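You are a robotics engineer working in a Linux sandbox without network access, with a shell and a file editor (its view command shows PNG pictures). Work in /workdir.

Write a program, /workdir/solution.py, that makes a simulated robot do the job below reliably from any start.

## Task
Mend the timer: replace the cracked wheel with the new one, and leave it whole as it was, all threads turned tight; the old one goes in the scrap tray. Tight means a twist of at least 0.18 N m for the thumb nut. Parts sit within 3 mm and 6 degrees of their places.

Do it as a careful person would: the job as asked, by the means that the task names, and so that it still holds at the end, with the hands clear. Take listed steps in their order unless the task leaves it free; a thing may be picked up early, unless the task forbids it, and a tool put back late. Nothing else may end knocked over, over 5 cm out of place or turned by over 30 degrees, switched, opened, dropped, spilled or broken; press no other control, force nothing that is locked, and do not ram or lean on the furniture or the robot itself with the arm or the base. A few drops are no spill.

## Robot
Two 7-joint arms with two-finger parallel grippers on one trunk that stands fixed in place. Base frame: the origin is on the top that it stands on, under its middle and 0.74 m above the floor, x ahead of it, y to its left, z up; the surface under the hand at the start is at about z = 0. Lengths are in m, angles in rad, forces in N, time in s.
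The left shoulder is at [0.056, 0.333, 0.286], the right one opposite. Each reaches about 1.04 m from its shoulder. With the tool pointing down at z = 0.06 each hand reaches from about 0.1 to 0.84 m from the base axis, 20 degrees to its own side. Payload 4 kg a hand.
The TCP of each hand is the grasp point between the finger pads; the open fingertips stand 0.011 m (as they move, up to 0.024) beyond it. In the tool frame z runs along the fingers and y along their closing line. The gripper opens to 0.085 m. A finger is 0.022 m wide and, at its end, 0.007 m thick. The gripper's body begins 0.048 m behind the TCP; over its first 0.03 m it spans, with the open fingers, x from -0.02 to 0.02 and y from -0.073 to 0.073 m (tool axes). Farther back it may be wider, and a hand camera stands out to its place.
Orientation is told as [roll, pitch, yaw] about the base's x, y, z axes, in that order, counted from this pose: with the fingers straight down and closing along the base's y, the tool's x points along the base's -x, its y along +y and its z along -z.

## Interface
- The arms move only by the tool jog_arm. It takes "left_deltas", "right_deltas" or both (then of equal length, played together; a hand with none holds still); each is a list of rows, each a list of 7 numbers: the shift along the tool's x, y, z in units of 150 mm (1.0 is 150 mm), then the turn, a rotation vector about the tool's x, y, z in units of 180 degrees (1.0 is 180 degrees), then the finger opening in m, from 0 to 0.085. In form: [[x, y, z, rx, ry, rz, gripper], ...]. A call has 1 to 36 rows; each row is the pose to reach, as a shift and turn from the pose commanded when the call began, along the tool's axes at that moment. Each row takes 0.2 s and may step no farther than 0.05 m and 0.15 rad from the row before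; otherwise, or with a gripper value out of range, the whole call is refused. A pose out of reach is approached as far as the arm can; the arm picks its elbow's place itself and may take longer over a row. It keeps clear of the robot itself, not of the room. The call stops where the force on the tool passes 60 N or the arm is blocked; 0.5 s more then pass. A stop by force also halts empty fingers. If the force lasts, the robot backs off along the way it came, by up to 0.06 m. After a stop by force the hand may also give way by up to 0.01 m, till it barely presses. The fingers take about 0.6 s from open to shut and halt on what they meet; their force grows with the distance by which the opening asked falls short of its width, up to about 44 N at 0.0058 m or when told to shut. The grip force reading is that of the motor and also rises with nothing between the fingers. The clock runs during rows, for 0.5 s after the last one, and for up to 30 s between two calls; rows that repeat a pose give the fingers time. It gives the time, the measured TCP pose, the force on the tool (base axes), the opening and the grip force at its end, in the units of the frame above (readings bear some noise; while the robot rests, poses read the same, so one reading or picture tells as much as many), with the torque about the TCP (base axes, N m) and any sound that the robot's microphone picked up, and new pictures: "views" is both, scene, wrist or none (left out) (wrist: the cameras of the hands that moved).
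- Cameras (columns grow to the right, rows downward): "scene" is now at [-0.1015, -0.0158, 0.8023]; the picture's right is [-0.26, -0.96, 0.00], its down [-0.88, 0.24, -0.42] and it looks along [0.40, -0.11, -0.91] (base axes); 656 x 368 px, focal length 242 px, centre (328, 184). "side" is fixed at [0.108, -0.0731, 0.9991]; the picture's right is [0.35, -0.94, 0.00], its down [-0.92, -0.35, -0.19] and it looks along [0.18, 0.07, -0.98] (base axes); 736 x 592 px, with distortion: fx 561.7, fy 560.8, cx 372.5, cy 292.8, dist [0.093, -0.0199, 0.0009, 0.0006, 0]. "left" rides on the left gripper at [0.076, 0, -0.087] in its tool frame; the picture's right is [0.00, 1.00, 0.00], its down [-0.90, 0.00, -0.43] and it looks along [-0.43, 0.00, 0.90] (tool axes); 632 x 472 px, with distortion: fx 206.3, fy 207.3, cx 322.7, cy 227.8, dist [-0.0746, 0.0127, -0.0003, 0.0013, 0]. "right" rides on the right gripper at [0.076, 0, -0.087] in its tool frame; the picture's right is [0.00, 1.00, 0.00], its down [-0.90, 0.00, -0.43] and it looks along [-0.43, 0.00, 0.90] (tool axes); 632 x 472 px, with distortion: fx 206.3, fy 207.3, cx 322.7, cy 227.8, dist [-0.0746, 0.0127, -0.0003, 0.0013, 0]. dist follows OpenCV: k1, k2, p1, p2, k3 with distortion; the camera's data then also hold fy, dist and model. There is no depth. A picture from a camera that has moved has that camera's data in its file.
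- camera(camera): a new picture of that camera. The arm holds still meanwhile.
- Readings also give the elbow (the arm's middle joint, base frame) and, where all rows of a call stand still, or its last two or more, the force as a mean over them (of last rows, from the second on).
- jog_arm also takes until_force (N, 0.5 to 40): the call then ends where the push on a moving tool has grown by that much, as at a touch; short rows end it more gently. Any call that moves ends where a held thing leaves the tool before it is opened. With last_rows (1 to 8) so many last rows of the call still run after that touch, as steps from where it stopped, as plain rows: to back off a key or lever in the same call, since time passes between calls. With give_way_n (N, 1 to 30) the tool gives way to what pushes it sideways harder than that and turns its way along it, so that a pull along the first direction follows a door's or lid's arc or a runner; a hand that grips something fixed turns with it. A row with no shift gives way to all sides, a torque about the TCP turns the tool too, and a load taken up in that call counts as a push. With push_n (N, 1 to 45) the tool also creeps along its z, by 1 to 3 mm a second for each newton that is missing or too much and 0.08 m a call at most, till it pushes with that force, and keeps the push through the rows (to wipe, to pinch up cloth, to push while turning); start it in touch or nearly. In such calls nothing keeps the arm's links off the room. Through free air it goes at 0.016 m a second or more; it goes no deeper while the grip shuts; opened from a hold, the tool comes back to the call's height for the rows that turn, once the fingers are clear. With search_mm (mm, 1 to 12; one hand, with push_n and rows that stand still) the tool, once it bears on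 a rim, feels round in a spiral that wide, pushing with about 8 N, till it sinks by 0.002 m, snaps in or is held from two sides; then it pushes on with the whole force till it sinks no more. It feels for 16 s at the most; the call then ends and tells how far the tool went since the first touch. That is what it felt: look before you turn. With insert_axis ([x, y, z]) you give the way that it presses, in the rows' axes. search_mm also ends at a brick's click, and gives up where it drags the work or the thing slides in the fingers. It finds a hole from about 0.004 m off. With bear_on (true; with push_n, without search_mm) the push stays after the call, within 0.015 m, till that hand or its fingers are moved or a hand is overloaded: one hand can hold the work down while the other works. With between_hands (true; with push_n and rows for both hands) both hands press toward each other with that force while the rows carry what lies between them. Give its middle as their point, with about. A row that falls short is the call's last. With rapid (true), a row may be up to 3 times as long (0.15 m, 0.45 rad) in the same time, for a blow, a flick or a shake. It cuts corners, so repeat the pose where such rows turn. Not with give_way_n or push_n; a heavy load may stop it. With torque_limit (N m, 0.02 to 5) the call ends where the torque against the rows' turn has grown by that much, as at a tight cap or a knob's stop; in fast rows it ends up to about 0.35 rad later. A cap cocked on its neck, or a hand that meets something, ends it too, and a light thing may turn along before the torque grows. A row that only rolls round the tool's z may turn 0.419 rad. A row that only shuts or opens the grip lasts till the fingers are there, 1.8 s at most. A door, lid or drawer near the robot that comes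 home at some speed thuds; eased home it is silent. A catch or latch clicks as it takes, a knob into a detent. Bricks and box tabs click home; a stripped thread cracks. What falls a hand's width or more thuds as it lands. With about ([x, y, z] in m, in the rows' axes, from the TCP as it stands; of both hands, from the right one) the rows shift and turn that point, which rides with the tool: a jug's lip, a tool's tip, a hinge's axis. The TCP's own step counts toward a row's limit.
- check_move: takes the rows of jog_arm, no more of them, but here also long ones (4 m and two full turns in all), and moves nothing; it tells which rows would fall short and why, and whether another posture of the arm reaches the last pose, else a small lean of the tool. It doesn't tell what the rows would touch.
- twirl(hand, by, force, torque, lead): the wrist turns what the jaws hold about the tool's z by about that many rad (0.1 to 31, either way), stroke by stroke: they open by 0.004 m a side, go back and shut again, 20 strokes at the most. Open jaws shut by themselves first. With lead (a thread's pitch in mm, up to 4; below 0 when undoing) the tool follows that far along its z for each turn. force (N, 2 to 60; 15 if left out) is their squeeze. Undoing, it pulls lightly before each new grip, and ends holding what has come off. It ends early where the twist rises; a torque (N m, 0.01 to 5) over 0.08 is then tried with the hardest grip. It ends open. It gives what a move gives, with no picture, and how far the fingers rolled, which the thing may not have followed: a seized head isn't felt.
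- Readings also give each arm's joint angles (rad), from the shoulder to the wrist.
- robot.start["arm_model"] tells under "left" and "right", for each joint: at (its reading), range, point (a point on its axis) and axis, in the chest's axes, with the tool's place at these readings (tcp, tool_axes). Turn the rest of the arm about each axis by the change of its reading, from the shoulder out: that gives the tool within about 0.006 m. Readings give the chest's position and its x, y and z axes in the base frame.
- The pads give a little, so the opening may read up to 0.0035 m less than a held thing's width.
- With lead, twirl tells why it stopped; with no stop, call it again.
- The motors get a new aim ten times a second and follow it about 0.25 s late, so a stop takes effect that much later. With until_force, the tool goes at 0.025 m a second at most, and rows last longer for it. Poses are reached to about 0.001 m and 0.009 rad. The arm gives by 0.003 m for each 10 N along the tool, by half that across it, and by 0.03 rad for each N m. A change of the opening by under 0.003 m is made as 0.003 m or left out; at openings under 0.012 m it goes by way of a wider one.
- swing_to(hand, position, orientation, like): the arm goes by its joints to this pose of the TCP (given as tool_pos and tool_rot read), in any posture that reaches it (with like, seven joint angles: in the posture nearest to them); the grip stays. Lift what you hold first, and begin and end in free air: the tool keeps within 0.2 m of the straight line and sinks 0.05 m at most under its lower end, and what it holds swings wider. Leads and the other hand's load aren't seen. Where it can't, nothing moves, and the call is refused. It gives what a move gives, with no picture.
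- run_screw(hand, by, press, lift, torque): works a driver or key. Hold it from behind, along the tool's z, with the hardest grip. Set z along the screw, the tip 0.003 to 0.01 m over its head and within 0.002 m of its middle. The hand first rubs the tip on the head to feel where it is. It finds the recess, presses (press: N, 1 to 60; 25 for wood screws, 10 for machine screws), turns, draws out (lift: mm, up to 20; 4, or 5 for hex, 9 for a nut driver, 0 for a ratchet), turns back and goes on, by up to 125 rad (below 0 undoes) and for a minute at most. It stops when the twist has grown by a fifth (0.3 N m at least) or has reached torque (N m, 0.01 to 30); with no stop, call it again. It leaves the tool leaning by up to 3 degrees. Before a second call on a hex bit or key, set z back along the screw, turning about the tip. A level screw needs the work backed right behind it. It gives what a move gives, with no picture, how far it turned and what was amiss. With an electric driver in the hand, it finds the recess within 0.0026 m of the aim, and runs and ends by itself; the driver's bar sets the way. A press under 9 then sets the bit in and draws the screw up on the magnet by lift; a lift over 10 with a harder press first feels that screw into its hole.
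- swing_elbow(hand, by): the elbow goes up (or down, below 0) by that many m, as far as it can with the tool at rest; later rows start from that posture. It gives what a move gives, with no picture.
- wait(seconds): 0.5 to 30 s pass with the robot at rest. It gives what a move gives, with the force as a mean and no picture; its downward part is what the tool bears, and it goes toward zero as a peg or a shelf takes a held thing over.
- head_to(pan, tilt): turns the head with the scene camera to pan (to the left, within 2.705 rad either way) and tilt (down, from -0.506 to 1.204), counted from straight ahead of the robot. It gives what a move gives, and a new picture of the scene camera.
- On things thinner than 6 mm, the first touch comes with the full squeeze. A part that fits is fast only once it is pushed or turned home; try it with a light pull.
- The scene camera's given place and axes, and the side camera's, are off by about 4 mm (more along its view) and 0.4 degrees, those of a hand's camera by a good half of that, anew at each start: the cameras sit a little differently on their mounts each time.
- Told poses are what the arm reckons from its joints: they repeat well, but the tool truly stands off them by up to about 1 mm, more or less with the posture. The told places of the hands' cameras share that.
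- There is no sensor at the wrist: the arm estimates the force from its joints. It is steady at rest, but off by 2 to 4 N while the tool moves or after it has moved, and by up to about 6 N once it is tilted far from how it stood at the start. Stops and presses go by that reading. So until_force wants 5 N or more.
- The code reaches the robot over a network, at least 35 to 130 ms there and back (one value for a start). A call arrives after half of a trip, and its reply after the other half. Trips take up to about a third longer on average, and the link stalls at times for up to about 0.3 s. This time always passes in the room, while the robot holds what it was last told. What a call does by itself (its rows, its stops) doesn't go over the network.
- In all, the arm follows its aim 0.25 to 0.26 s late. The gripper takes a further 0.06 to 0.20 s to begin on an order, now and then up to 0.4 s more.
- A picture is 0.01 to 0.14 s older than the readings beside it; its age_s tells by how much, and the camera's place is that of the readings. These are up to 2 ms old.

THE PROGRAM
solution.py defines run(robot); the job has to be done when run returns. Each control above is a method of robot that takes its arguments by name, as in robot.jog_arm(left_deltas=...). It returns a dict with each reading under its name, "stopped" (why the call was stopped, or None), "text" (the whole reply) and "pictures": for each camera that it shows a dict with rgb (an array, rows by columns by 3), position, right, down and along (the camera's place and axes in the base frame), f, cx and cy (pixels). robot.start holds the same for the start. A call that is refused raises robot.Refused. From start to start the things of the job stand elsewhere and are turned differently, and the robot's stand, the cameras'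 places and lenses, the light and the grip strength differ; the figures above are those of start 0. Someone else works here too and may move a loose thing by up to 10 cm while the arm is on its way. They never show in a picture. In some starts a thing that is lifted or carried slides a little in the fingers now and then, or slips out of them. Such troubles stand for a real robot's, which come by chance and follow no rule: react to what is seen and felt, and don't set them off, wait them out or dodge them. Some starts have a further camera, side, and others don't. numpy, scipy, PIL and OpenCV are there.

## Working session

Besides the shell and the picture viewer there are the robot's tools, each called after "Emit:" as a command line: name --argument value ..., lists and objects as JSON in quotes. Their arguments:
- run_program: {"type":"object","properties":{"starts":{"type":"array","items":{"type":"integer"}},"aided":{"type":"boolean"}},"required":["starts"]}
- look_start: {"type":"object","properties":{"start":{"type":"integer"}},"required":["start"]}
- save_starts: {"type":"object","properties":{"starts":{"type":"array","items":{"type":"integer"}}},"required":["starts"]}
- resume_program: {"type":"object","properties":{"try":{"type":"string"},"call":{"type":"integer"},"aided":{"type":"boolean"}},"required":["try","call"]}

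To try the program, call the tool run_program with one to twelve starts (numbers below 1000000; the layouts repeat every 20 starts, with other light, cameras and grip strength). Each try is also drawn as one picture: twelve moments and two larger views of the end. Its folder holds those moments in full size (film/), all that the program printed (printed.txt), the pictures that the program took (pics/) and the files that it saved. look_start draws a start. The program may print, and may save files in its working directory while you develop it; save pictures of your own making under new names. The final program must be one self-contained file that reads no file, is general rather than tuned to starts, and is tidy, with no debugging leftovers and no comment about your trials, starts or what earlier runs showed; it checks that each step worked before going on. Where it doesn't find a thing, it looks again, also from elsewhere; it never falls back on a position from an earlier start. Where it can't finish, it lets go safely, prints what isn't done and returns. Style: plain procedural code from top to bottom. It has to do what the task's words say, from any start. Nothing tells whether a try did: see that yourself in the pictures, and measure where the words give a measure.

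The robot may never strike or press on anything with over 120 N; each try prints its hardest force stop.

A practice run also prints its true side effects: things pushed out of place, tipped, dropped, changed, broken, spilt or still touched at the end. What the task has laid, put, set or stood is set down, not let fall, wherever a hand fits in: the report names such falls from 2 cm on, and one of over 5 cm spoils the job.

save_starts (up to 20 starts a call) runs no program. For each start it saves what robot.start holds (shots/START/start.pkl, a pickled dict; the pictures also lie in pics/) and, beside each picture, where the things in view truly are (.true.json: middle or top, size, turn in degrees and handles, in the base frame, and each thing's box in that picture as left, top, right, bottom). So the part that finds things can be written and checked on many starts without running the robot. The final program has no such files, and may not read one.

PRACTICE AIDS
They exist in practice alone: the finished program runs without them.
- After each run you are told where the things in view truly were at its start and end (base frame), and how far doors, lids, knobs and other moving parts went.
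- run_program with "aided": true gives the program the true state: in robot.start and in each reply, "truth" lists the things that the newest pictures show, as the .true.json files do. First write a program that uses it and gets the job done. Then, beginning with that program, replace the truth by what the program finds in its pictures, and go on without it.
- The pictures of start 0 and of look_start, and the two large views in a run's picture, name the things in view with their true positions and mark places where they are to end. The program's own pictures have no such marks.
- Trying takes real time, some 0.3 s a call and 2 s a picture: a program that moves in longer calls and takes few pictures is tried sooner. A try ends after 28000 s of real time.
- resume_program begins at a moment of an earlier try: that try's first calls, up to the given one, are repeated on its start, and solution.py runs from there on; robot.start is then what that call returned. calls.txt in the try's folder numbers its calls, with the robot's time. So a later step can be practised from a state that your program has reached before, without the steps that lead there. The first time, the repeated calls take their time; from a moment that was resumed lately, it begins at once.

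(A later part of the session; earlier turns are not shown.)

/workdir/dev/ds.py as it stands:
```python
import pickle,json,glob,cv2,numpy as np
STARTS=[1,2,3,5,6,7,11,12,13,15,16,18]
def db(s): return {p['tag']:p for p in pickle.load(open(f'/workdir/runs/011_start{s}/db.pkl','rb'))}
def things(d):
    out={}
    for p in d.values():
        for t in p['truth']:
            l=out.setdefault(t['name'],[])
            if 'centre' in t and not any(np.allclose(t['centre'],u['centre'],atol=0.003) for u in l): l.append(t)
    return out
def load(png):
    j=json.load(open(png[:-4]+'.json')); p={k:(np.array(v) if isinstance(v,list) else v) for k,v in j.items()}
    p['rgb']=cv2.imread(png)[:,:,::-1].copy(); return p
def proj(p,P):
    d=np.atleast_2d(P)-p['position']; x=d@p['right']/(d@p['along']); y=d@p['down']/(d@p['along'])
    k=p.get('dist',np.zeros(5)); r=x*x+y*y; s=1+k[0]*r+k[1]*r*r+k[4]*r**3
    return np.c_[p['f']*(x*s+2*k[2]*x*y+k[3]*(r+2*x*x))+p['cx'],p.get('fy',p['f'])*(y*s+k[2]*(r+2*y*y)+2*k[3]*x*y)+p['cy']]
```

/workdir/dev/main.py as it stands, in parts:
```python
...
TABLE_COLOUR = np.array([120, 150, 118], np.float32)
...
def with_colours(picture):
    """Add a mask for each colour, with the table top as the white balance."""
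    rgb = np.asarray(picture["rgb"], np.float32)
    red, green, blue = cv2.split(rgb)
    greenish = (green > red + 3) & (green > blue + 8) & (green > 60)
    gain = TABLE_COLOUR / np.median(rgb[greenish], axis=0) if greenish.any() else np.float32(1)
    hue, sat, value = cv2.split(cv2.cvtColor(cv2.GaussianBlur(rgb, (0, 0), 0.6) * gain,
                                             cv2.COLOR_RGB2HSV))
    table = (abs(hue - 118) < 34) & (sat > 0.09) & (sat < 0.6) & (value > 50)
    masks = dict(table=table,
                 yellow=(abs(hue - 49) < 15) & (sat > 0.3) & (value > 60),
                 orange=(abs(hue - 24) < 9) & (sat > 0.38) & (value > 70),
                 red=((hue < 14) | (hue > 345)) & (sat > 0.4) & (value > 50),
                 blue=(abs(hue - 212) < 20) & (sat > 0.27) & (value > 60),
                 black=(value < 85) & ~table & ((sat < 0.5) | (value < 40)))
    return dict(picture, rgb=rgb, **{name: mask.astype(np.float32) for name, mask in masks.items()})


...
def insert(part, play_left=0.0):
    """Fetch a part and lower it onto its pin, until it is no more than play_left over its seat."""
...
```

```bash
    points = np.array([part["at"] + np.array(outline) @ spin(yaw).T for yaw in yaws])
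    lack = np.maximum(0.025 - room(points, free), 0) @ [4, 4, 0.5, 0.5, 0.5]
    mast = np.hypot(np.maximum(points[..., 0] - 0.045, 0), points[..., 1]).min(axis=1)
    note("grip_yaw", yaws[(costs + lack + 10 * np.maximum(0.07 - mast, 0)).argmin()], "lack", lack.min(), "mast", mast.max())  #D
    return yaws[(costs + lack + 10 * np.maximum(0.07 - mast, 0)).argmin()]


def sightings_of(picture, part):
    """Where the picture shows something like the part that is not known to be something else."""
    others = [other["at"] if other["at"] is not None else seat_of(other)
              for other in S["parts"] if other is not part and other["colour"] == part["colour"]]
    if part["colour"] == "black":
        others.append(on_timer(0, 0.047, 0))
    return [blob for blob in blobs(picture, part["colour"], part["height"], part["size"])
            if all(apart(blob["at"], other) > 0.022 for other in others)
            and (blob["on_table"] or apart(blob["at"], S["timer"]) < 0.125
                 or apart(blob["at"], S["tray"]["at"]) < 0.07)]


def seek(part):
    """Find a loose part from above."""
    last = S["timer"] if part["at"] is None else part["at"]
    for picture in overviews(last):
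        found = sightings_of(picture, part)
        if found:
            blob = min(found, key=lambda blob: apart(blob["at"], last) + 0.1 * (not blob["on_table"]))
            part["at"], part["turn"] = at_height(blob["at"], 0), blob["yaw"]
            return
    raise Trouble(f"the {part['name']} is not in sight")


def measure(part, at):
    """The middle of the part's underside and its yaw, from two opposite views close by."""
    side = np.clip(wrap(part["turn"] + 90, 0, 180), -60, 55) if part["colour"] == "blue" else 0
    pictures, seen = [], []
    for yaw in sorted((side - 180, side), key=lambda yaw: abs(yaw - hand_yaw())):
        go(at_height(at, CARRY), yaw, OPEN, rest=1)
        pictures.append(look())
        found = blobs(pictures[-1], part["colour"], at[2] + part["height"], part["size"], 0.7, 1.9)
        found = [blob for blob in found if apart(blob["at"], at) < 0.045]
        if not found:
            raise Trouble(f"the {part['name']} is not where it was seen")
        seen.append(min(found, key=lambda blob: apart(blob["at"], at)))
    at = triangulate(pictures, [blob["at"] for blob in seen]) - 0.6 * part["height"] * UP
    turn = seen[-1]["yaw"]
    note("coarse", at)  #D
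    for span in (0.005, 0.002):
        rings = [fit_rings(picture, part, at, turn, span) for picture in pictures]
        if any(centre is None for centres in rings for centre in centres):
            raise Trouble(f"the {part['name']} could not be measured")
        centres = [triangulate(pictures, pair) for pair in zip(*rings)]
        at = np.mean(centres, axis=0) - part["height"] * UP
        if len(centres) == 2:
            turn = heading(centres[0] - centres[1])
    if part["colour"] == "orange":
        turn = line_direction(pictures[-1], at + part["height"] * UP)
    note("measured", part["name"], at, round(turn, 1))  #D
    return at, turn


def find_tray():
    """Find the scrap tray from above."""
    for picture in overviews(S["tray"].get("at", S["timer"])):
        found = blobs(picture, "red", TRAY_RIM, TRAY_SIZE, 0.8, 1.3)
        found = [blob for blob in found if blob["on_table"]]
        if found:
            S["tray"] = found[0]
            note("tray", S["tray"])  #D
            return
    raise Trouble("the scrap tray is not in sight")


# ---------------------------------------------------------------- holding

def in_hand(part, picture):
    """Where the held part's top edge lies, in the tool's axes; None if it is not where it should be."""
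    position, axes = measured()
    along, radius = part["rings"][0]
    guess = position + axes @ [along, 0, part["hold"] - part["height"]]
    centre = fit_ring(picture, guess, radius, 0.004, part["height"] if part["colour"] == "black" else 0.0)
    note("in hand", part["name"], None if centre is None else axes.T @ (centre - guess) * 1e3)  #D
    return None if centre is None else axes.T @ (centre - guess)


def close_on(part):
    go(aim(), grip=0.0)
    if abs(S["now"]["right_width"] - part["size"][1]) > 0.004:
        raise Trouble(f"the fingers did not close on the {part['name']}")


def reach_for(part, at, yaw):
    """Bring the open fingers down round a part whose underside is at at."""
    rise()
    go(at_height(at, CARRY), yaw, gap_for(part))
    line_up(at + part["hold"] * UP, yaw)


def let_go(part):
    S["held"] = None
    go(aim(), grip=gap_for(part))
    rise()


def fetch(part):
    """Find a loose part and pick it up. Note its offset in the hand and the yaw that fits it."""
    seek(part)
    part["at"], part["turn"] = measure(part, part["at"])
    if abs(part["at"][2]) < 0.004:
        part["at"][2] = 0.0
    if part["colour"] == "blue":
        yaw = wrap(part["turn"], -80, 180)
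    elif part["colour"] == "orange":
        options = [(wrap(part["turn"] + skew, -90, 180), abs(skew) / 2000) for skew in range(-30, 31, 5)]
        yaw = grip_yaw(part, options + [(yaw + 180 * np.sign(-90 - yaw), cost + 0.01)
                                        for yaw, cost in options if abs(yaw + 90) > 45])
        part["skew"] = wrap(yaw - part["turn"], 0, 180)
    else:
        yaw = grip_yaw(part, [(yaw, abs(yaw) / 5000) for yaw in range(-180, 46, 15)])
    reach_for(part, part["at"], yaw)
    close_on(part)
    S["held"] = part
    position, axes = measured()
    part["offset"] = (part["at"] - position) @ axes[:, 0]
    part["grasped"] = in_hand(part, look())
    rise()


def put_down(part, spot, yaw):
    """Carry the held part to a spot and set it down there."""
    go(at_height(spot, CARRY), yaw)
    if not (lower(spot[2] + part["hold"] + 0.008) or lower(spot[2] + part["hold"] - 0.005, 0.0015)):
        raise Trouble(f"the {part['name']} found nothing to stand on")
    note("put down at", tcp()[2] - part["hold"])  #D
    if tcp()[2] > spot[2] + part["hold"] + 0.012:
        mark_table(spot, 0.03, 0, S["free"])
        raise Trouble(f"something lies where the {part['name']} was to go")
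    part["at"], part["turn"] = np.array(spot), yaw
    let_go(part)


# ---------------------------------------------------------------- taking apart

def hold_timer():
    """Press the left hand's shut fingers on the bridge, leaning away from the knob."""
    tilt = Rotation.from_euler("y", 45, degrees=True).as_matrix()
    axes = spin(S["timer yaw"] + 45) @ tilt @ spin(-45) @ DOWN
    place = on_timer(0, 0.043, 0.06) - 0.024 * axes[:, 2]
    move("left", place + [0.02, 0.1, 0.22], DOWN, 0.0)
    S["left out"] = [(place + 0.02 * UP, axes), (place + [0, 0.03, 0.1], axes)]
    move("left", place + 0.1 * UP, axes)
    move("left", place + 0.012 * UP, axes, step=0.01)
    move("left", place - 0.01 * UP, axes, step=0.002, until_force=6)
    for _ in range(12):
        if push("left") > 28:
            break
        move("left", S["aim"]["left"][0] - 0.002 * UP, axes)
    if push("left") < 28 or abs(measured("left")[0][2] - place[2]) > 0.005:
        raise Trouble("the left hand does not bear on the bridge")


def withdraw_left():
    for position, axes in S.pop("left out", []):
        move("left", position, axes, step=0.01)
    if apart(S["aim"]["left"][0], REST["left"]) > 0.01:
        move("left", at_height(S["aim"]["left"][0], REST["left"][2]), DOWN)
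        move("left", REST["left"], DOWN)


def pull_off(knob):
    """Pull the knob off its arbor while the left hand holds the timer down."""
    yaw = knob["yaw"] + S["timer yaw"]
    go(on_timer(0, -0.12, 0.18), yaw, gap_for(knob))
    hold_timer()
    go(on_timer(0, 0, 0.14))
    line_up(seat_of(knob) + knob["hold"] * UP, yaw)
    close_on(knob)
    start = tcp()[2]
    while not (heard("pop") or tcp()[2] > start + 0.008 and push() > -8):
        if push() < -50 or aim()[2] > start + 0.035:
            go(at_height(aim(), start), step=0.003)
            raise Trouble("the knob does not come off")
        go(aim() + 0.002 * UP)
    knob["at"], S["held"] = seat_of(knob), knob
    go(at_height(aim(), 0.125), step=0.012)
    withdraw_left()


def unscrew(nut):
    """Turn a nut back, stroke by stroke, until it follows a light lift."""
    reach_for(nut, seat_of(nut), STROKE[1])
    for stroke in range(18):
        roll(STROKE[0], 0.0, rise=LEAD if stroke < 11 else 0.0)
        if abs(S["now"]["right_width"] - nut["size"][1]) > 0.004:
            raise Trouble(f"the fingers did not close on the {nut['name']}")
        if stroke >= 8:
            start, height = aim(), tcp()[2]
            go(start + 0.003 * UP)
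            if tcp()[2] > height + 0.002:
                nut["at"], S["held"] = seat_of(nut), nut
                return
            go(start)
        roll(STROKE[1], gap_for(nut))
    raise Trouble(f"the {nut['name']} does not come off")


def lift_off(part):
    reach_for(part, seat_of(part), part["yaw"] + S["timer yaw"])
    close_on(part)
    part["at"], S["held"] = seat_of(part), part


def remove(part, loosen):
    """Take a part out of the timer and lay it on the table, or the cracked wheel in the tray."""
    if part["scrap"]:
        find_tray()
    else:
        next(overviews(S["timer"]))
        free_spot(part)
    if part["at"] is None:
        check_timer()
        loosen(part)
        rise()
    else:
        fetch(part)
    if not part["scrap"]:
        put_down(part, *free_spot(part))
        return
    for _ in range(3):
        expected = S["tray"]["at"]
        go(at_height(expected, CARRY + 0.03) + [0.05, 0, 0], 0, rest=1)
        found = blobs(look(), "red", TRAY_RIM, TRAY_SIZE, 0.75, 1.35)
        if not found:
            break
        S["tray"] = min(found, key=lambda blob: apart(blob["at"], expected))
        note("tray", S["tray"])  #D
        if apart(S["tray"]["at"], expected) < 0.012:
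            put_down(part, at_height(S["tray"]["at"], TRAY_FLOOR), wrap(S["tray"]["yaw"] + 90, -70, 180))
            return
    raise Trouble("the scrap tray is not where it was")


# ---------------------------------------------------------------- putting together

def insert(part, play_left=0.0):
    """Fetch a part and lower it onto its pin, until it is no more than play_left over its seat."""
    fetch(part)
    picture = check_timer()
    now = in_hand(part, picture)
    if now is not None and part["grasped"] is not None and np.linalg.norm(now - part["grasped"]) > 0.001:
        raise Trouble(f"the {part['name']} slid in the fingers")
    yaw = part["yaw"] + part.get("skew", 0) + (0 if part["name"].endswith("nut") else S["timer yaw"])
    home = seat_of(part) + spin(yaw) @ [part["offset"], 0, part["hold"]]
    go(at_height(home, CARRY), yaw)
    line_up(home + (part["entry"] + 0.003) * UP, yaw)
    lower(home[2] - 0.003, 0.002)
    note("lowered", part["name"], (tcp() - home) * 1e3)  #D
    if tcp()[2] > home[2] + play_left + 0.002:
        play("right", [[0.0] * 7] * 3, S["aim"]["right"], push_n=10, search_mm=4)
        S["aim"]["right"] = measured()
        lower(home[2] - 0.003, 0.002)
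        note("searched", part["name"], (tcp() - home) * 1e3)  #D
    if tcp()[2] > home[2] + play_left + 0.002:
        raise Trouble(f"the {part['name']} did not go onto its pin")
    part["at"] = None


def fit_flat(part):
    insert(part)
    let_go(part)


def twist():
    """The torque about the right hand's axis, as a mean of several readings."""
    return np.mean([call("wait", seconds=0.5)["right_moment"][2] for _ in range(8)])


def screw_on(nut):
    """Set a nut on its stud and turn it down until it is tight."""
    if nut["at"] is not None:
        insert(nut, 0.0065)
        S["held"] = None
    else:
        check_timer()
        at, _ = measure(nut, seat_of(nut))
        reach_for(nut, at_height(seat_of(nut), max(at[2], nut["seat"])), STROKE[0])
    home = seat_of(nut) + nut["hold"] * UP
    z = tcp()[2] - 0.0007
    idle = []
    for _ in range(16):
        z = max(z - LEAD, home[2] - 0.0003)
        stopped = roll(STROKE[1], 0.0, rise=z - aim()[2], step=17, torque_limit=0.45)
        if abs(S["now"]["right_width"] - nut["size"][1]) > 0.004:
            raise Trouble(f"the fingers did not close on the {nut['name']}")
        if stopped:
            roll(hand_yaw() - 9, 0.0, step=1.5)
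            gain = twist() - (np.mean(idle) if len(idle) > 3 else 0.15)
            note("twist", gain, "idle", idle)  #D
            if gain > 0.22:
                break
        else:
            idle.append(S["now"]["right_moment"][2])
        roll(STROKE[0], gap_for(nut))
        go(at_height(home, z), STROKE[0])
    else:
        raise Trouble(f"the {nut['name']} does not get tight")
    let_go(nut)
    at, _ = measure(nut, seat_of(nut))
    if abs(at[2] - nut["seat"]) > 0.002:
        raise Trouble(f"the {nut['name']} is not down on the bridge")


def press_on(knob):
    """Set the knob on the arbor and press it home with the shut fingertips."""
    if knob["at"] is not None:
        insert(knob, 0.0015)
        let_go(knob)
    else:
        check_timer()
    top = seat_of(knob) + 0.046 * UP
    go(at_height(top, CARRY + 0.01), grip=0.0)
    if not lower(top[2] - 0.004, 0.002):
        raise Trouble("the knob is not on its arbor")
    while not heard("snap"):
        if push() > 52 or aim()[2] < top[2] - 0.035:
            raise Trouble("the knob does not snap home")
        go(aim() - 0.0015 * UP)
    note("snapped", push(), tcp())  #D
    go(at_height(top, CARRY + 0.01), step=0.004)


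# ---------------------------------------------------------------- the job

def make_safe():
    """Leave both hands empty and clear of the work, with anything held laid on the table."""
    for _ in range(3):
        try:
            part = S["held"]
            if part is None and S["grip"]["right"] < 0.01 and S["now"]["right_width"] > 0.01:
                go(aim(), grip=min(S["now"]["right_width"] + 0.012, OPEN))
            rise()
            withdraw_left()
            if part:
                put_down(part, *free_spot(part))
            return
        except (Trouble, S["robot"].Refused) as trouble:
            print(trouble)


def raise_hands():
    for hand in ("left", "right"):
        position = S["aim"][hand][0]
        move(hand, [position[0] - 0.04, position[1], max(position[2], 0.35)], DOWN)
    move("left", REST["left"], DOWN)
    call("head_to", pan=0.0, tilt=1.15)


def run(robot):
    knob = dict(KNOB, name="knob", along=0.0)
    nuts = [dict(NUT, name="right nut", along=-STUD), dict(NUT, name="left nut", along=STUD)]
    bridge = dict(BRIDGE, name="bridge", along=0.0)
    old = dict(WHEEL, name="cracked wheel", colour="yellow", along=0.0)
    new = dict(WHEEL, name="new wheel", colour="orange", along=0.0)
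    S.clear()
    S.update(robot=robot, now=robot.start, held=None, tray={}, parts=[knob, *nuts, bridge, old, new])
    S["aim"] = {hand: measured(hand) for hand in REST}
    S["grip"] = {hand: OPEN for hand in REST}
    for part in S["parts"]:
        part.update(at=None, turn=0.0, scrap=part is old)       # at is None while it is in the timer
    new["at"] = AREA

    steps = [("raise the hands", raise_hands),
             ("find the timer", study_timer),
             ("find the scrap tray", find_tray),
             ("find the new wheel", seek, new),
             ("take the knob off", remove, knob, pull_off),
             ("take the right nut off", remove, nuts[0], unscrew),
             ("take the left nut off", remove, nuts[1], unscrew),
             ("take the bridge off", remove, bridge, lift_off),
             ("put the cracked wheel in the scrap tray", remove, old, lift_off),
             ("fit the new wheel", fit_flat, new),
             ("fit the bridge", fit_flat, bridge),
             ("screw the left nut on", screw_on, nuts[1]),
             ("screw the right nut on", screw_on, nuts[0]),
             ("press the knob on", press_on, knob)]
    failures = 0
    while steps and failures < 5:
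        name, step, *arguments = steps[0]
        note("=====", name)  #D
        try:
            step(*arguments)
            steps, failures = steps[1:], 0
        except (Trouble, robot.Refused) as trouble:
            print(f"{name}: {trouble}")
            note("!!!!!", trouble)  #D
            failures += 1
            make_safe()
    try:
        go(at_height(aim(), REST["right"][2]))
        go(REST["right"], 0, OPEN)
    except (Trouble, robot.Refused) as trouble:
        print(trouble)
    print("Not done: " + "; ".join(step[0] for step in steps) if steps else "The timer is mended.")
E
cat > dev/harness.py <<'E'


# ---- dev harness
np.set_printoptions(precision=4, suppress=True, linewidth=220)
def note(*a):
    with open("log.txt", "a") as f: print("   ", *a, file=f)
_run = run
class Spy:
    def __init__(s, r): s.r, s.start, s.Refused, s.n, s.last = r, r.start, r.Refused, 0, {}
    def __getattr__(s, name):
        def f(**kw):
            s.n += 1
            r = getattr(s.r, name)(**kw)
            out = f"#{s.n} {name}"
            if name != "camera" and "t" in r:
                h = "left" if "left_deltas" in kw else "right"
                rows = kw.get(h + "_deltas", [])
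                out = f"#{s.n} {name[:4]} {h[0]}{len(rows)} t{r['t']} {r[h+'_tool_pos']} {r[h+'_tool_rot']} F{r[h+'_contact_force']} Mz {r[h+'_moment'][2]} w {r[h+'_width']} " + " ".join(k for k in kw if k not in ("left_deltas", "right_deltas", "seconds"))
                if r["stopped"]: out += " STOP " + r["stopped"][:110]
                out += " ".join(" >>" + l for l in r["text"].split("\n") if not l.startswith(("t:", "left", "chest", "head", "right", "stopped")) and l != r["stopped"])
            for i, t in enumerate(r.get("truth") or []):
                if "centre" not in t: continue
                v = (t["centre"], t["yaw"], t["tilt"])
                if v not in s.last.setdefault(t["name"], []):
                    s.last[t["name"]] = (s.last[t["name"]] + [v])[-2 if t["name"] == "thumb nut" else -1:]
                    out += f"\n        TRUE {t['name']} {v}"
            with open("log.txt", "a") as fh: print(out, file=fh)
            return r
        return f
def run(robot):
    import traceback
    try: _run(Spy(robot))
    except Exception: print(traceback.format_exc())
E
cat > dev/build <<'E'
#!/bin/bash
cd /workdir
if [ "$1" = final ]; then grep -v '#D$' dev/main.py > solution.py; else cat dev/main.py dev/harness.py $1 > solution.py; fi
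python -m py_compile solution.py && wc -l solution.py
E
chmod +x dev/build; dev/build
cat > /tmp/o.py <<'E'
import sys; sys.path.insert(0,'/workdir/dev')
from ds import *
import main as M, time
np.set_printoptions(precision=4,suppress=True,linewidth=200)
M.note=lambda *a: print('     ',*a) if a[0] in('calibrated',) else None
S=M.S; ims=[]
for s in STARTS:
    d=db(s); th=things(d); p=M.with_colours(d['high']); t0=time.time()
    pose=M.timer_in(p); print(s,pose,th['winding knob'][0]['centre'])
    S['timer'],S['timer yaw']=pose
    M.calibrate([M.with_colours(d[t]) for t in 'A C D B'.split()])
    p=M.remount(p,S['mount'])
    print('   tray',M.blobs(p,'red',.03,M.TRAY_SIZE,.8,1.3),th['scrap tray'][0]['centre'],th['scrap tray'][0]['yaw'])
    print('   wheel',M.blobs(p,'orange',.014,M.WHEEL['size']),th['new wheel'][0]['centre'])
    q=M.with_colours(M.remount(d['W0'],S['mount'])); b=M.blobs(q,'orange',.014,M.WHEEL['size']); print('   lines',M.line_direction(q,M.fit_ring(q,b[0]['at'],.0256,.005))%180,th['new wheel'][0]['yaw']%180,time.time()-t0)
    o=np.zeros(p['rgb'].shape,np.uint8)+128
    for k,c in dict(table=(0,120,0),yellow=(255,255,0),orange=(255,128,0),red=(255,0,0),blue=(0,0,255),black=(0,0,0)).items(): o[p[k]>0]=c
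    ims.append(o[:300,76:556])
cv2.imwrite('/workdir/v/a.png',np.vstack([np.hstack(ims[i:i+4]) for i in(0,4,8)])[:,:,::-1])
E
python /tmp/o.py
```

```text
962 solution.py
1 (array([0.2915, 0.1005, 0.    ]), np.float64(0.355865219546331)) [0.29, 0.1, 0.066]
      calibrated 8 [290.4546 101.3885   4.594    1.1475  -1.3073   0.1039   1.9381  -3.9508  -2.5061] rms px 0.3485214864057136
   tray [{'at': array([ 0.32 , -0.225,  0.03 ]), 'yaw': np.float32(90.0), 'on_table': np.True_}] [0.32, -0.23, 0.015] -90.0
   wheel [{'at': array([ 0.274, -0.071,  0.014]), 'yaw': np.float32(90.0), 'on_table': np.True_}] [0.274, -0.071, 0.007]
   lines 117.90965140168865 118.0 0.3767735958099365
2 (array([0.2926, 0.0987, 0.    ]), np.float64(-0.09452949150868051)) [0.29, 0.1, 0.066]
      calibrated 8 [290.9846  99.8106   0.4512   1.6621  -1.8058  -2.4858  -6.1999   1.0216  -3.5057] rms px 0.24891260762259573
   tray [{'at': array([ 0.322, -0.225,  0.03 ]), 'yaw': np.float32(90.0), 'on_table': np.True_}] [0.32, -0.23, 0.015] -90.0
   wheel [{'at': array([ 0.277, -0.1  ,  0.014]), 'yaw': np.float32(90.0), 'on_table': np.True_}] [0.275, -0.1, 0.007]
   lines 91.56795155948751 91.0 0.3592045307159424
3 (array([0.2915, 0.0975, 0.    ]), np.float64(-0.3603413355855878)) [0.29, 0.1, 0.066]
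      calibrated 8 [289.5234  99.3157  -0.3955   1.4508  -0.9198  -3.7776  -1.6303   0.0312  -0.6471] rms px 0.18855818256330623
   tray [{'at': array([ 0.32 , -0.227,  0.03 ]), 'yaw': np.float32(90.0), 'on_table': np.True_}] [0.32, -0.23, 0.015] -90.0
   wheel [{'at': array([ 0.202, -0.06 ,  0.014]), 'yaw': np.float32(63.434948), 'on_table': np.True_}] [0.202, -0.06, 0.007]
   lines 113.93103262611739 115.0 0.35190534591674805
5 (array([0.239 , 0.0485, 0.    ]), np.float64(0.0)) [0.24, 0.05, 0.066]
      calibrated 8 [239.9328  49.4074   3.1546   1.9671   1.505   -2.2595  -3.6434  -2.8188  -5.6393] rms px 0.20986658173487677
   tray [{'at': array([ 0.3232, -0.1759,  0.03  ]), 'yaw': np.float32(24.943905), 'on_table': np.True_}] [0.324, -0.177, 0.015] -155.0
   wheel [{'at': array([ 0.111, -0.078,  0.014]), 'yaw': np.float32(180.0), 'on_table': np.True_}] [0.111, -0.076, 0.007]
   lines 105.676487732245 106.0 0.3491981029510498
6 (array([0.243 , 0.0955, 0.    ]), np.float64(0.0)) [0.24, 0.1, 0.066]
      calibrated 8 [239.4328 100.0732  -3.2143   0.1847   0.1131  -8.1119  -1.3171   3.1397   0.2704] rms px 0.187965288171217
   tray [{'at': array([ 0.1852, -0.1705,  0.03  ]), 'yaw': np.float32(171.25381), 'on_table': np.True_}] [0.185, -0.172, 0.015] -8.0
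   wheel [{'at': array([0.123, 0.053, 0.014]), 'yaw': np.float32(90.0), 'on_table': np.True_}] [0.121, 0.054, 0.007]
   lines 138.4016033143265 138.0 0.33818650245666504
7 (array([0.295, 0.1  , 0.   ]), np.float64(0.0)) [0.29, 0.1, 0.066]
      calibrated 8 [289.499   99.5395  -4.1445  -1.3895  -3.3318  -5.4394   0.4593   1.35     0.0224] rms px 0.1571400878001076
   tray [{'at': array([ 0.2143, -0.1181,  0.03  ]), 'yaw': np.float32(161.56505), 'on_table': np.True_}] [0.214, -0.12, 0.015] 162.0
   wheel [{'at': array([0.408, 0.113, 0.014]), 'yaw': np.float32(44.999996), 'on_table': np.True_}] [0.409, 0.114, 0.007]
   lines 176.18473326475325 176.0 0.3293187618255615
11 (array([0.287 , 0.1475, 0.    ]), np.float64(0.0)) [0.29, 0.15, 0.066]
      calibrated 8 [289.4601 149.6331   0.7135   1.1132   3.6709  -2.3481   2.0976  -0.4622  -0.4424] rms px 0.189478132015875
   tray [{'at': array([ 0.319, -0.177,  0.03 ]), 'yaw': np.float32(90.0), 'on_table': np.True_}] [0.32, -0.18, 0.015] -90.0
   wheel [{'at': array([ 0.279, -0.014,  0.014]), 'yaw': np.float32(90.0), 'on_table': np.True_}] [0.28, -0.012, 0.007]
   lines 118.99982279408546 119.0 0.32604455947875977
12 (array([0.243, 0.045, 0.   ]), np.float64(0.0)) [0.24, 0.05, 0.066]
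      calibrated 8 [240.9272  48.9487  -3.3657   2.4986   1.2916  -0.6108   2.6068   0.6641   0.2677] rms px 0.18202415018839388
   tray [{'at': array([ 0.1786, -0.1381,  0.03  ]), 'yaw': np.float32(178.80649), 'on_table': np.True_}] [0.177, -0.137, 0.015] 179.0
   wheel [{'at': array([0.377, 0.035, 0.014]), 'yaw': np.float32(44.999973), 'on_table': np.True_}] [0.376, 0.038, 0.007]
   lines 93.87691877401782 94.0 0.3597536087036133
13 (array([0.24 , 0.148, 0.   ]), np.float64(0.0)) [0.24, 0.15, 0.066]
      calibrated 8 [240.4623 149.0344  -2.3938   0.1713  -0.185   -3.2243  -5.7174   0.2683  -0.1298] rms px 0.12652574961287616
   tray [{'at': array([ 0.27 , -0.178,  0.03 ]), 'yaw': np.float32(90.0), 'on_table': np.True_}] [0.27, -0.18, 0.015] -90.0
   wheel [{'at': array([ 0.275, -0.057,  0.014]), 'yaw': np.float32(90.0), 'on_table': np.True_}] [0.275, -0.056, 0.007]
   lines 73.16204653656786 73.0 0.36534905433654785
15 (array([0.1868, 0.2003, 0.    ]), np.float64(-0.17739406186319684)) [0.19, 0.2, 0.066]
      calibrated 8 [189.4672 200.6226   1.7755   0.2249   0.9633   0.45    -1.1098   1.2186  -1.1089] rms px 0.2352563816766609
   tray [{'at': array([ 0.22 , -0.125,  0.03 ]), 'yaw': np.float32(90.0), 'on_table': np.True_}] [0.22, -0.13, 0.015] -90.0
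   wheel [{'at': array([0.249, 0.012, 0.014]), 'yaw': np.float32(90.0), 'on_table': np.True_}] [0.251, 0.011, 0.007]
   lines 48.96336443207892 48.0 0.3632838726043701
16 (array([0.189, 0.096, 0.   ]), np.float64(0.0)) [0.19, 0.1, 0.066]
      calibrated 8 [189.5657  99.0165  -1.7557   0.2338  -1.2701   0.5621  -3.6447   4.8786   2.1187] rms px 0.2132380506766108
   tray [{'at': array([ 0.1299, -0.1423,  0.03  ]), 'yaw': np.float32(31.429571), 'on_table': np.True_}] [0.13, -0.142, 0.015] -149.0
   wheel [{'at': array([ 0.2555, -0.0895,  0.014 ]), 'yaw': np.float32(135.0), 'on_table': np.True_}] [0.257, -0.088, 0.007]
   lines 92.92725724338578 93.0 0.34508752822875977
18 (array([0.29 , 0.099, 0.   ]), np.float64(0.0)) [0.29, 0.1, 0.066]
      calibrated 8 [290.8479  99.9106  -1.7056  -0.2605   2.5174   0.432    1.0204   1.2401  -0.3714] rms px 0.10990500859125486
   tray [{'at': array([ 0.32 , -0.227,  0.03 ]), 'yaw': np.float32(90.0), 'on_table': np.True_}] [0.32, -0.23, 0.015] -90.0
   wheel [{'at': array([ 0.3216, -0.0621,  0.014 ]), 'yaw': np.float32(82.87496), 'on_table': np.True_}] [0.321, -0.061, 0.007]
   lines 57.962616454542555 57.0 0.34346508979797363
```

View /workdir/v/a.png

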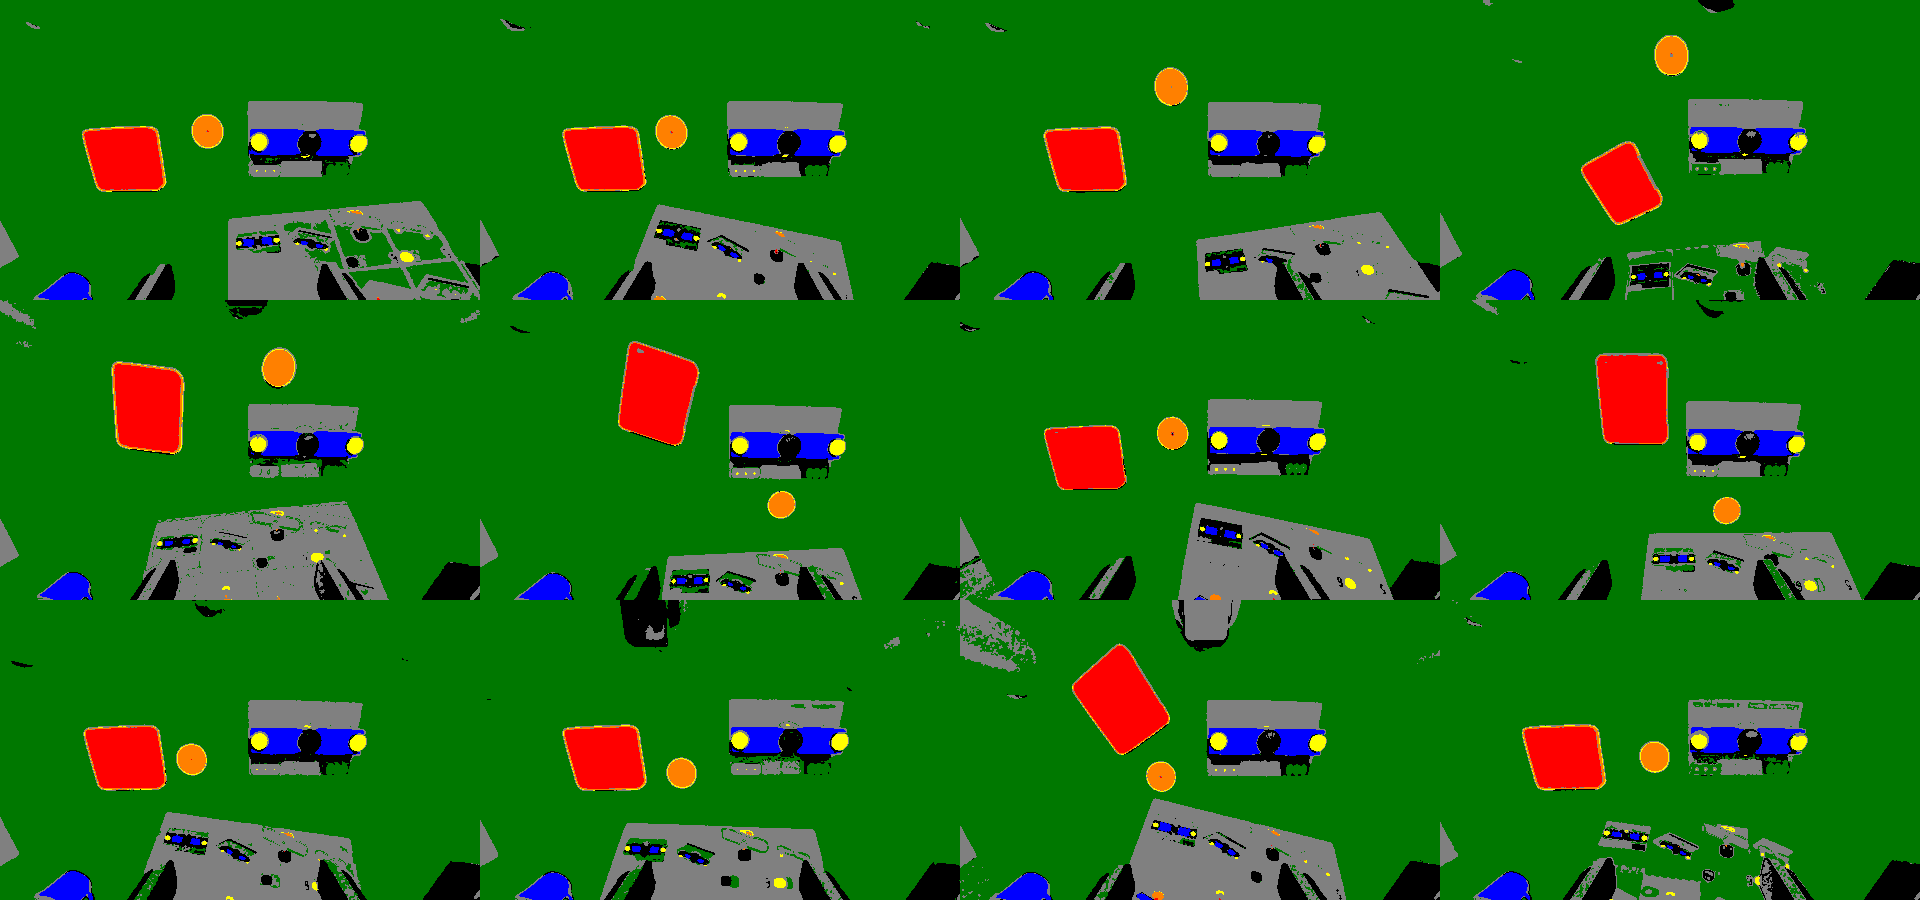

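```bash
cd /workdir; cat > /tmp/o2.py <<'E'
import sys; sys.path.insert(0,'/workdir/dev')
from ds import *
import main as M
ims=[];raw=[]
for s in STARTS:
    d=db(s); p=d['high']; rgb=p['rgb'].astype(np.float32); r,g,b=cv2.split(rgb); m=(g>r+3)&(g>b+8)&(g>60); med=np.median(rgb[m],0)
    w=cv2.GaussianBlur(rgb,(0,0),0.8)*M.TABLE_COLOUR/med; r,g,b=cv2.split(w); ex=(g-np.maximum(r,b))/g
    print(s,med,np.percentile(ex[20:200,100:500][m[20:200,100:500]],[1,5,50,95]))
    ims.append(cv2.applyColorMap(np.clip(ex*1000,0,255).astype(np.uint8),cv2.COLORMAP_JET)[:330]); raw.append(p['rgb'][:330,:,::-1])
k=[3,11,0,4,5,10]
cv2.imwrite('/workdir/v/a.png',np.vstack([np.hstack([a[i] for i in k[j:j+3]]) for j in(0,3) for a in (raw,ims)]))
E
python /tmp/o2.py
```

```text
1 [135. 157. 122.] [0.13044714 0.17482908 0.19303194 0.22509168]
2 [ 99. 119.  93.] [0.13090863 0.17419524 0.19362009 0.23682853]
3 [114. 136. 111.] [0.13615887 0.17673794 0.19699916 0.22459162]
5 [159. 176. 133.] [0.15782982 0.17552871 0.19531146 0.21568838]
6 [166. 199. 163.] [0.06929283 0.10788201 0.19639689 0.22434507]
7 [142. 170. 143.] [0.13504294 0.17707362 0.19693296 0.22091406]
11 [103. 130. 111.] [0.16477095 0.17440087 0.19124255 0.23519123]
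12 [139. 161. 136.] [0.11600221 0.1712945  0.1962754  0.21798659]
13 [142. 162. 136.] [0.1281872  0.18128278 0.19942336 0.22585879]
15 [141. 169. 143.] [0.081913   0.11018933 0.20024523 0.22633523]
16 [114. 137. 115.] [0.10626462 0.17377718 0.20135859 0.24440466]
18 [179. 199. 157.] [0.15432886 0.1770958  0.19295804 0.21180144]
```

View /workdir/v/a.png

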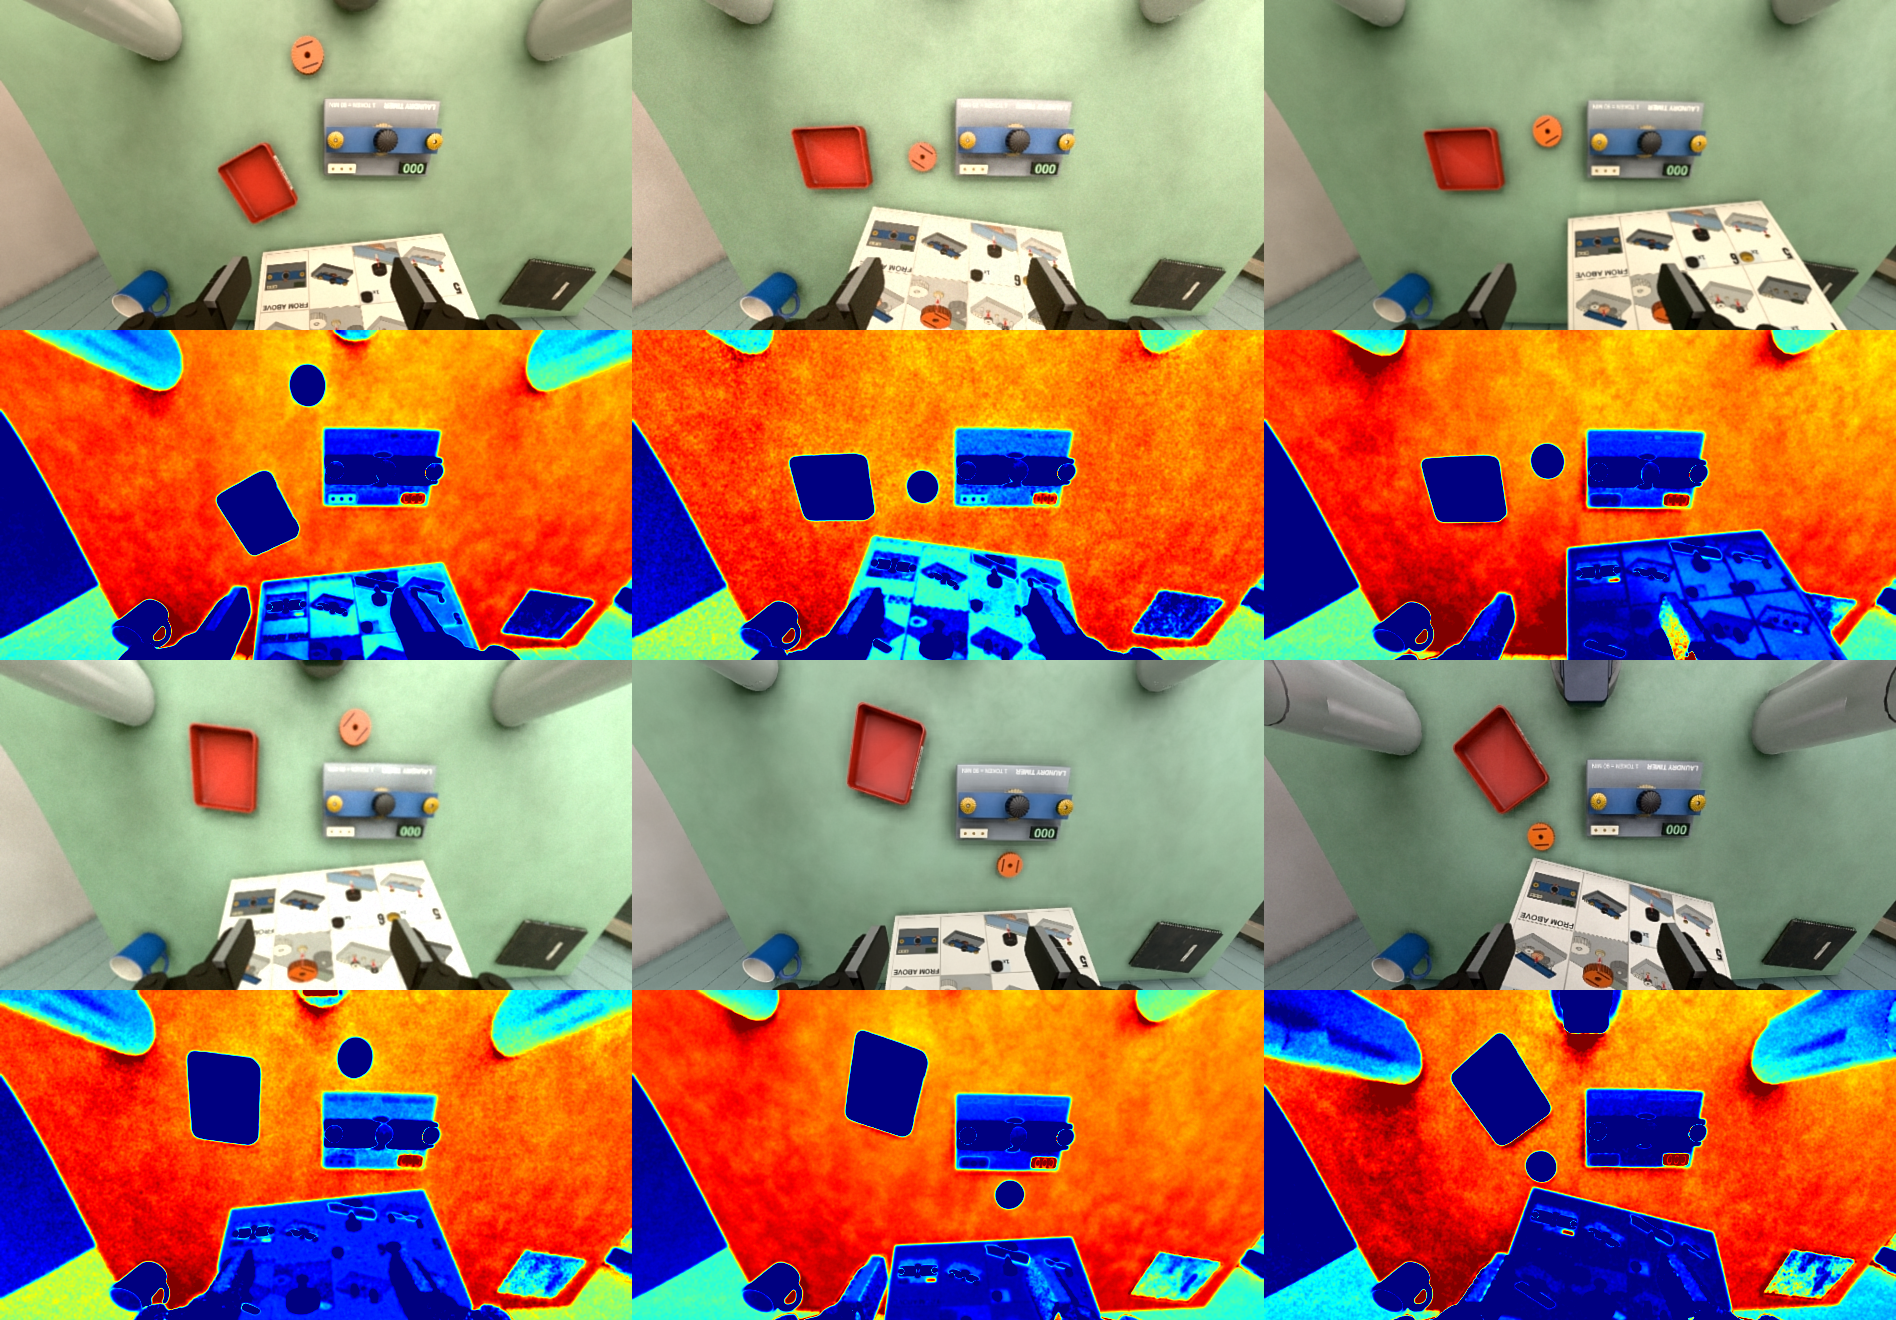

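```bash
cd /workdir; python - <<'E'
s=open('dev/main.py').read()
a=s.index('    red, green, blue = cv2.split(rgb)\n'); b=s.index('    masks = dict(table')
s=s[:a]+'''    greenish = (rgb @ [-1, 1.8, -1] > 0) & (rgb[..., 1] > 60)
    gain = TABLE_COLOUR / np.median(rgb[greenish], axis=0) if greenish.any() else np.float32(1)
    balanced = cv2.GaussianBlur(rgb, (0, 0), 0.7) * gain
    red, green, blue = cv2.split(balanced)
    hue, sat, value = cv2.split(cv2.cvtColor(balanced, cv2.COLOR_RGB2HSV))
    table = (np.maximum(red, blue) < 0.865 * green) & (green > 50)
'''+s[b:]
open('dev/main.py','w').write(s)
E
python /tmp/o.py | grep -c on_table; dev/build
```

```text
24
962 solution.py
```

Emit:
run_program --starts '[0,5,16]' --aided true

```text
start 0: the program ran to its end; ended at 1185 s after 708 calls; force stops 0; side effects: none; picture: runs/012_start0/film.png
truly, at the start (base frame, m): timer bridge middle [0.24, 0.1, 0.05], turned -90.0 degrees; ratchet gear middle [0.24, 0.145, 0.037], turned -90.0 degrees; new wheel middle [0.372, -0.067, 0.007], turned 174.0 degrees; timer gear middle [0.24, 0.053, 0.037], turned -90.0 degrees; thumb nut middle [0.24, 0.18, 0.061], turned -90.0 degrees; thumb nut middle [0.24, 0.02, 0.061], turned -90.0 degrees; winding knob middle [0.24, 0.1, 0.066], turned -90.0 degrees; cracked wheel middle [0.24, 0.1, 0.037], turned -90.0 degrees; meter scrap top [0.27, -0.23, 0.004], turned -90.0 degrees; leaflet middle [0.586, 0.009, 0.133], turned -87.0 degrees; scrap tray middle [0.27, -0.23, 0.015], turned -90.0 degrees; token timer chassis middle [0.24, 0.1, 0.034], turned -90.0 degrees
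truly, at the end (base frame, m): timer bridge middle [0.238, 0.1, 0.05], turned -90.0 degrees; ratchet gear middle [0.239, 0.144, 0.037], turned -90.0 degrees; new wheel middle [0.238, 0.099, 0.037], turned 90.0 degrees; timer gear middle [0.239, 0.052, 0.037], turned -90.0 degrees; thumb nut middle [0.239, 0.179, 0.061], turned 126.0 degrees; thumb nut middle [0.239, 0.019, 0.061], turned 148.0 degrees; winding knob middle [0.239, 0.099, 0.066], turned -90.0 degrees; cracked wheel middle [0.269, -0.23, 0.011], turned 0.0 degrees; meter scrap top [0.27, -0.23, 0.004], turned -90.0 degrees; repairs book middle [0.6, 0.62, 0.007], turned -10.0 degrees; scrap tray middle [0.27, -0.23, 0.015], turned -90.0 degrees; porch mug middle [0.6, -0.45, 0.048], turned 50.0 degrees
fit the bridge: the bridge slid in the fingers
screw the right nut on: the right nut does not get tight
The timer is mended.

start 5: the program ran to its end; ended at 726 s after 354 calls; force stops 0; side effects: none; picture: runs/012_start5/film.png
truly, at the start (base frame, m): timer bridge middle [0.24, 0.05, 0.05], turned -90.0 degrees; ratchet gear middle [0.24, 0.095, 0.037], turned -90.0 degrees; new wheel middle [0.111, -0.076, 0.007], turned 106.0 degrees; timer gear middle [0.24, 0.003, 0.037], turned -90.0 degrees; thumb nut middle [0.24, 0.13, 0.061], turned -90.0 degrees; thumb nut middle [0.24, -0.03, 0.061], turned -90.0 degrees; winding knob middle [0.24, 0.05, 0.066], turned -90.0 degrees; cracked wheel middle [0.24, 0.05, 0.037], turned -90.0 degrees; meter scrap top [0.324, -0.177, 0.004], turned -155.0 degrees; leaflet middle [0.558, 0.026, 0.133], turned -83.0 degrees; scrap tray middle [0.324, -0.177, 0.015], turned -155.0 degrees; porch mug middle [0.6, -0.5, 0.048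], turned 50.0 degrees; token timer chassis middle [0.24, 0.05, 0.034], turned -90.0 degrees; repairs book middle [0.6, 0.57, 0.007], turned -10.0 degrees
truly, at the end (base frame, m): timer bridge middle [0.37, 0.191, 0.004], turned -90.0 degrees; ratchet gear middle [0.24, 0.094, 0.037], turned -90.0 degrees; new wheel middle [0.206, -0.125, 0.007], turned 128.0 degrees; timer gear middle [0.24, 0.002, 0.037], turned -90.0 degrees; thumb nut middle [0.24, 0.23, 0.007], turned -129.0 degrees; thumb nut middle [0.38, -0.04, 0.007], turned -17.0 degrees; winding knob middle [0.38, 0.051, 0.011], turned -145.0 degrees; cracked wheel middle [0.323, -0.177, 0.011], turned -65.0 degrees; meter scrap top [0.324, -0.177, 0.004], turned -155.0 degrees; repairs book middle [0.6, 0.57, 0.007], turned -10.0 degrees; scrap tray middle [0.324, -0.177, 0.015], turned -155.0 degrees
take the left nut off: the left nut does not come off
fit the new wheel: the new wheel slid in the fingers
the new wheel found nothing to stand on
the new wheel found nothing to stand on
the new wheel found nothing to stand on
fit the new wheel: the new wheel slipped out of the fingers
fit the new wheel: the fingers did not close on the new wheel
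fit the new wheel: the fingers did not close on the new wheel
fit the new wheel: the fingers did not close on the new wheel
Not done: fit the new wheel; fit the bridge; screw the left nut on; screw the right nut on; press the knob on

start 16: the program ran to its end; ended at 568 s after 292 calls; force stops 0; side effects: meter wheel old was dropped, not set down; picture: runs/012_start16/film.png
truly, at the start (base frame, m): timer bridge middle [0.19, 0.1, 0.05], turned -90.0 degrees; ratchet gear middle [0.19, 0.145, 0.037], turned -90.0 degrees; new wheel middle [0.257, -0.088, 0.007], turned 93.0 degrees; timer gear middle [0.19, 0.053, 0.037], turned -90.0 degrees; thumb nut middle [0.19, 0.18, 0.061], turned -90.0 degrees; thumb nut middle [0.19, 0.02, 0.061], turned -90.0 degrees; winding knob middle [0.19, 0.1, 0.066], turned -90.0 degrees; cracked wheel middle [0.19, 0.1, 0.037], turned -90.0 degrees; meter scrap top [0.13, -0.142, 0.004], turned -149.0 degrees; leaflet middle [0.447, 0.07, 0.133], turned -105.0 degrees; porch mug middle [0.55, -0.45, 0.048], turned 50.0 degrees; token timer chassis middle [0.19, 0.1, 0.034], turned -90.0 degrees; repairs book middle [0.55, 0.62, 0.007], turned -10.0 degrees
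truly, at the end (base frame, m): timer bridge middle [0.352, -0.289, 0.004], turned -90.0 degrees; ratchet gear middle [0.187, 0.142, 0.037], turned -89.0 degrees; new wheel middle [0.257, -0.088, 0.007], turned 93.0 degrees; timer gear middle [0.189, 0.051, 0.037], turned -89.0 degrees; thumb nut middle [0.28, 0.27, 0.007], turned 109.0 degrees; thumb nut middle [0.281, -0.199, 0.007], turned -71.0 degrees; winding knob middle [0.191, 0.272, 0.011], turned -143.0 degrees; cracked wheel middle [0.319, 0.165, 0.007], turned 28.0 degrees; meter scrap top [0.13, -0.142, 0.004], turned -149.0 degrees; repairs book middle [0.55, 0.62, 0.007], turned -10.0 degrees; porch mug middle [0.55, -0.45, 0.048], turned 50.0 degrees
take the bridge off: the bridge slipped out of the fingers
put the cracked wheel in the scrap tray: the cracked wheel found nothing to stand on
the cracked wheel found nothing to stand on
the cracked wheel found nothing to stand on
the cracked wheel found nothing to stand on
put the cracked wheel in the scrap tray: the cracked wheel slipped out of the fingers
put the cracked wheel in the scrap tray: the fingers did not close on the cracked wheel
put the cracked wheel in the scrap tray: the fingers did not close on the cracked wheel
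put the cracked wheel in the scrap tray: the fingers did not close on the cracked wheel
Not done: put the cracked wheel in the scrap tray; fit the new wheel; fit the bridge; screw the left nut on; screw the right nut on; press the knob on
```

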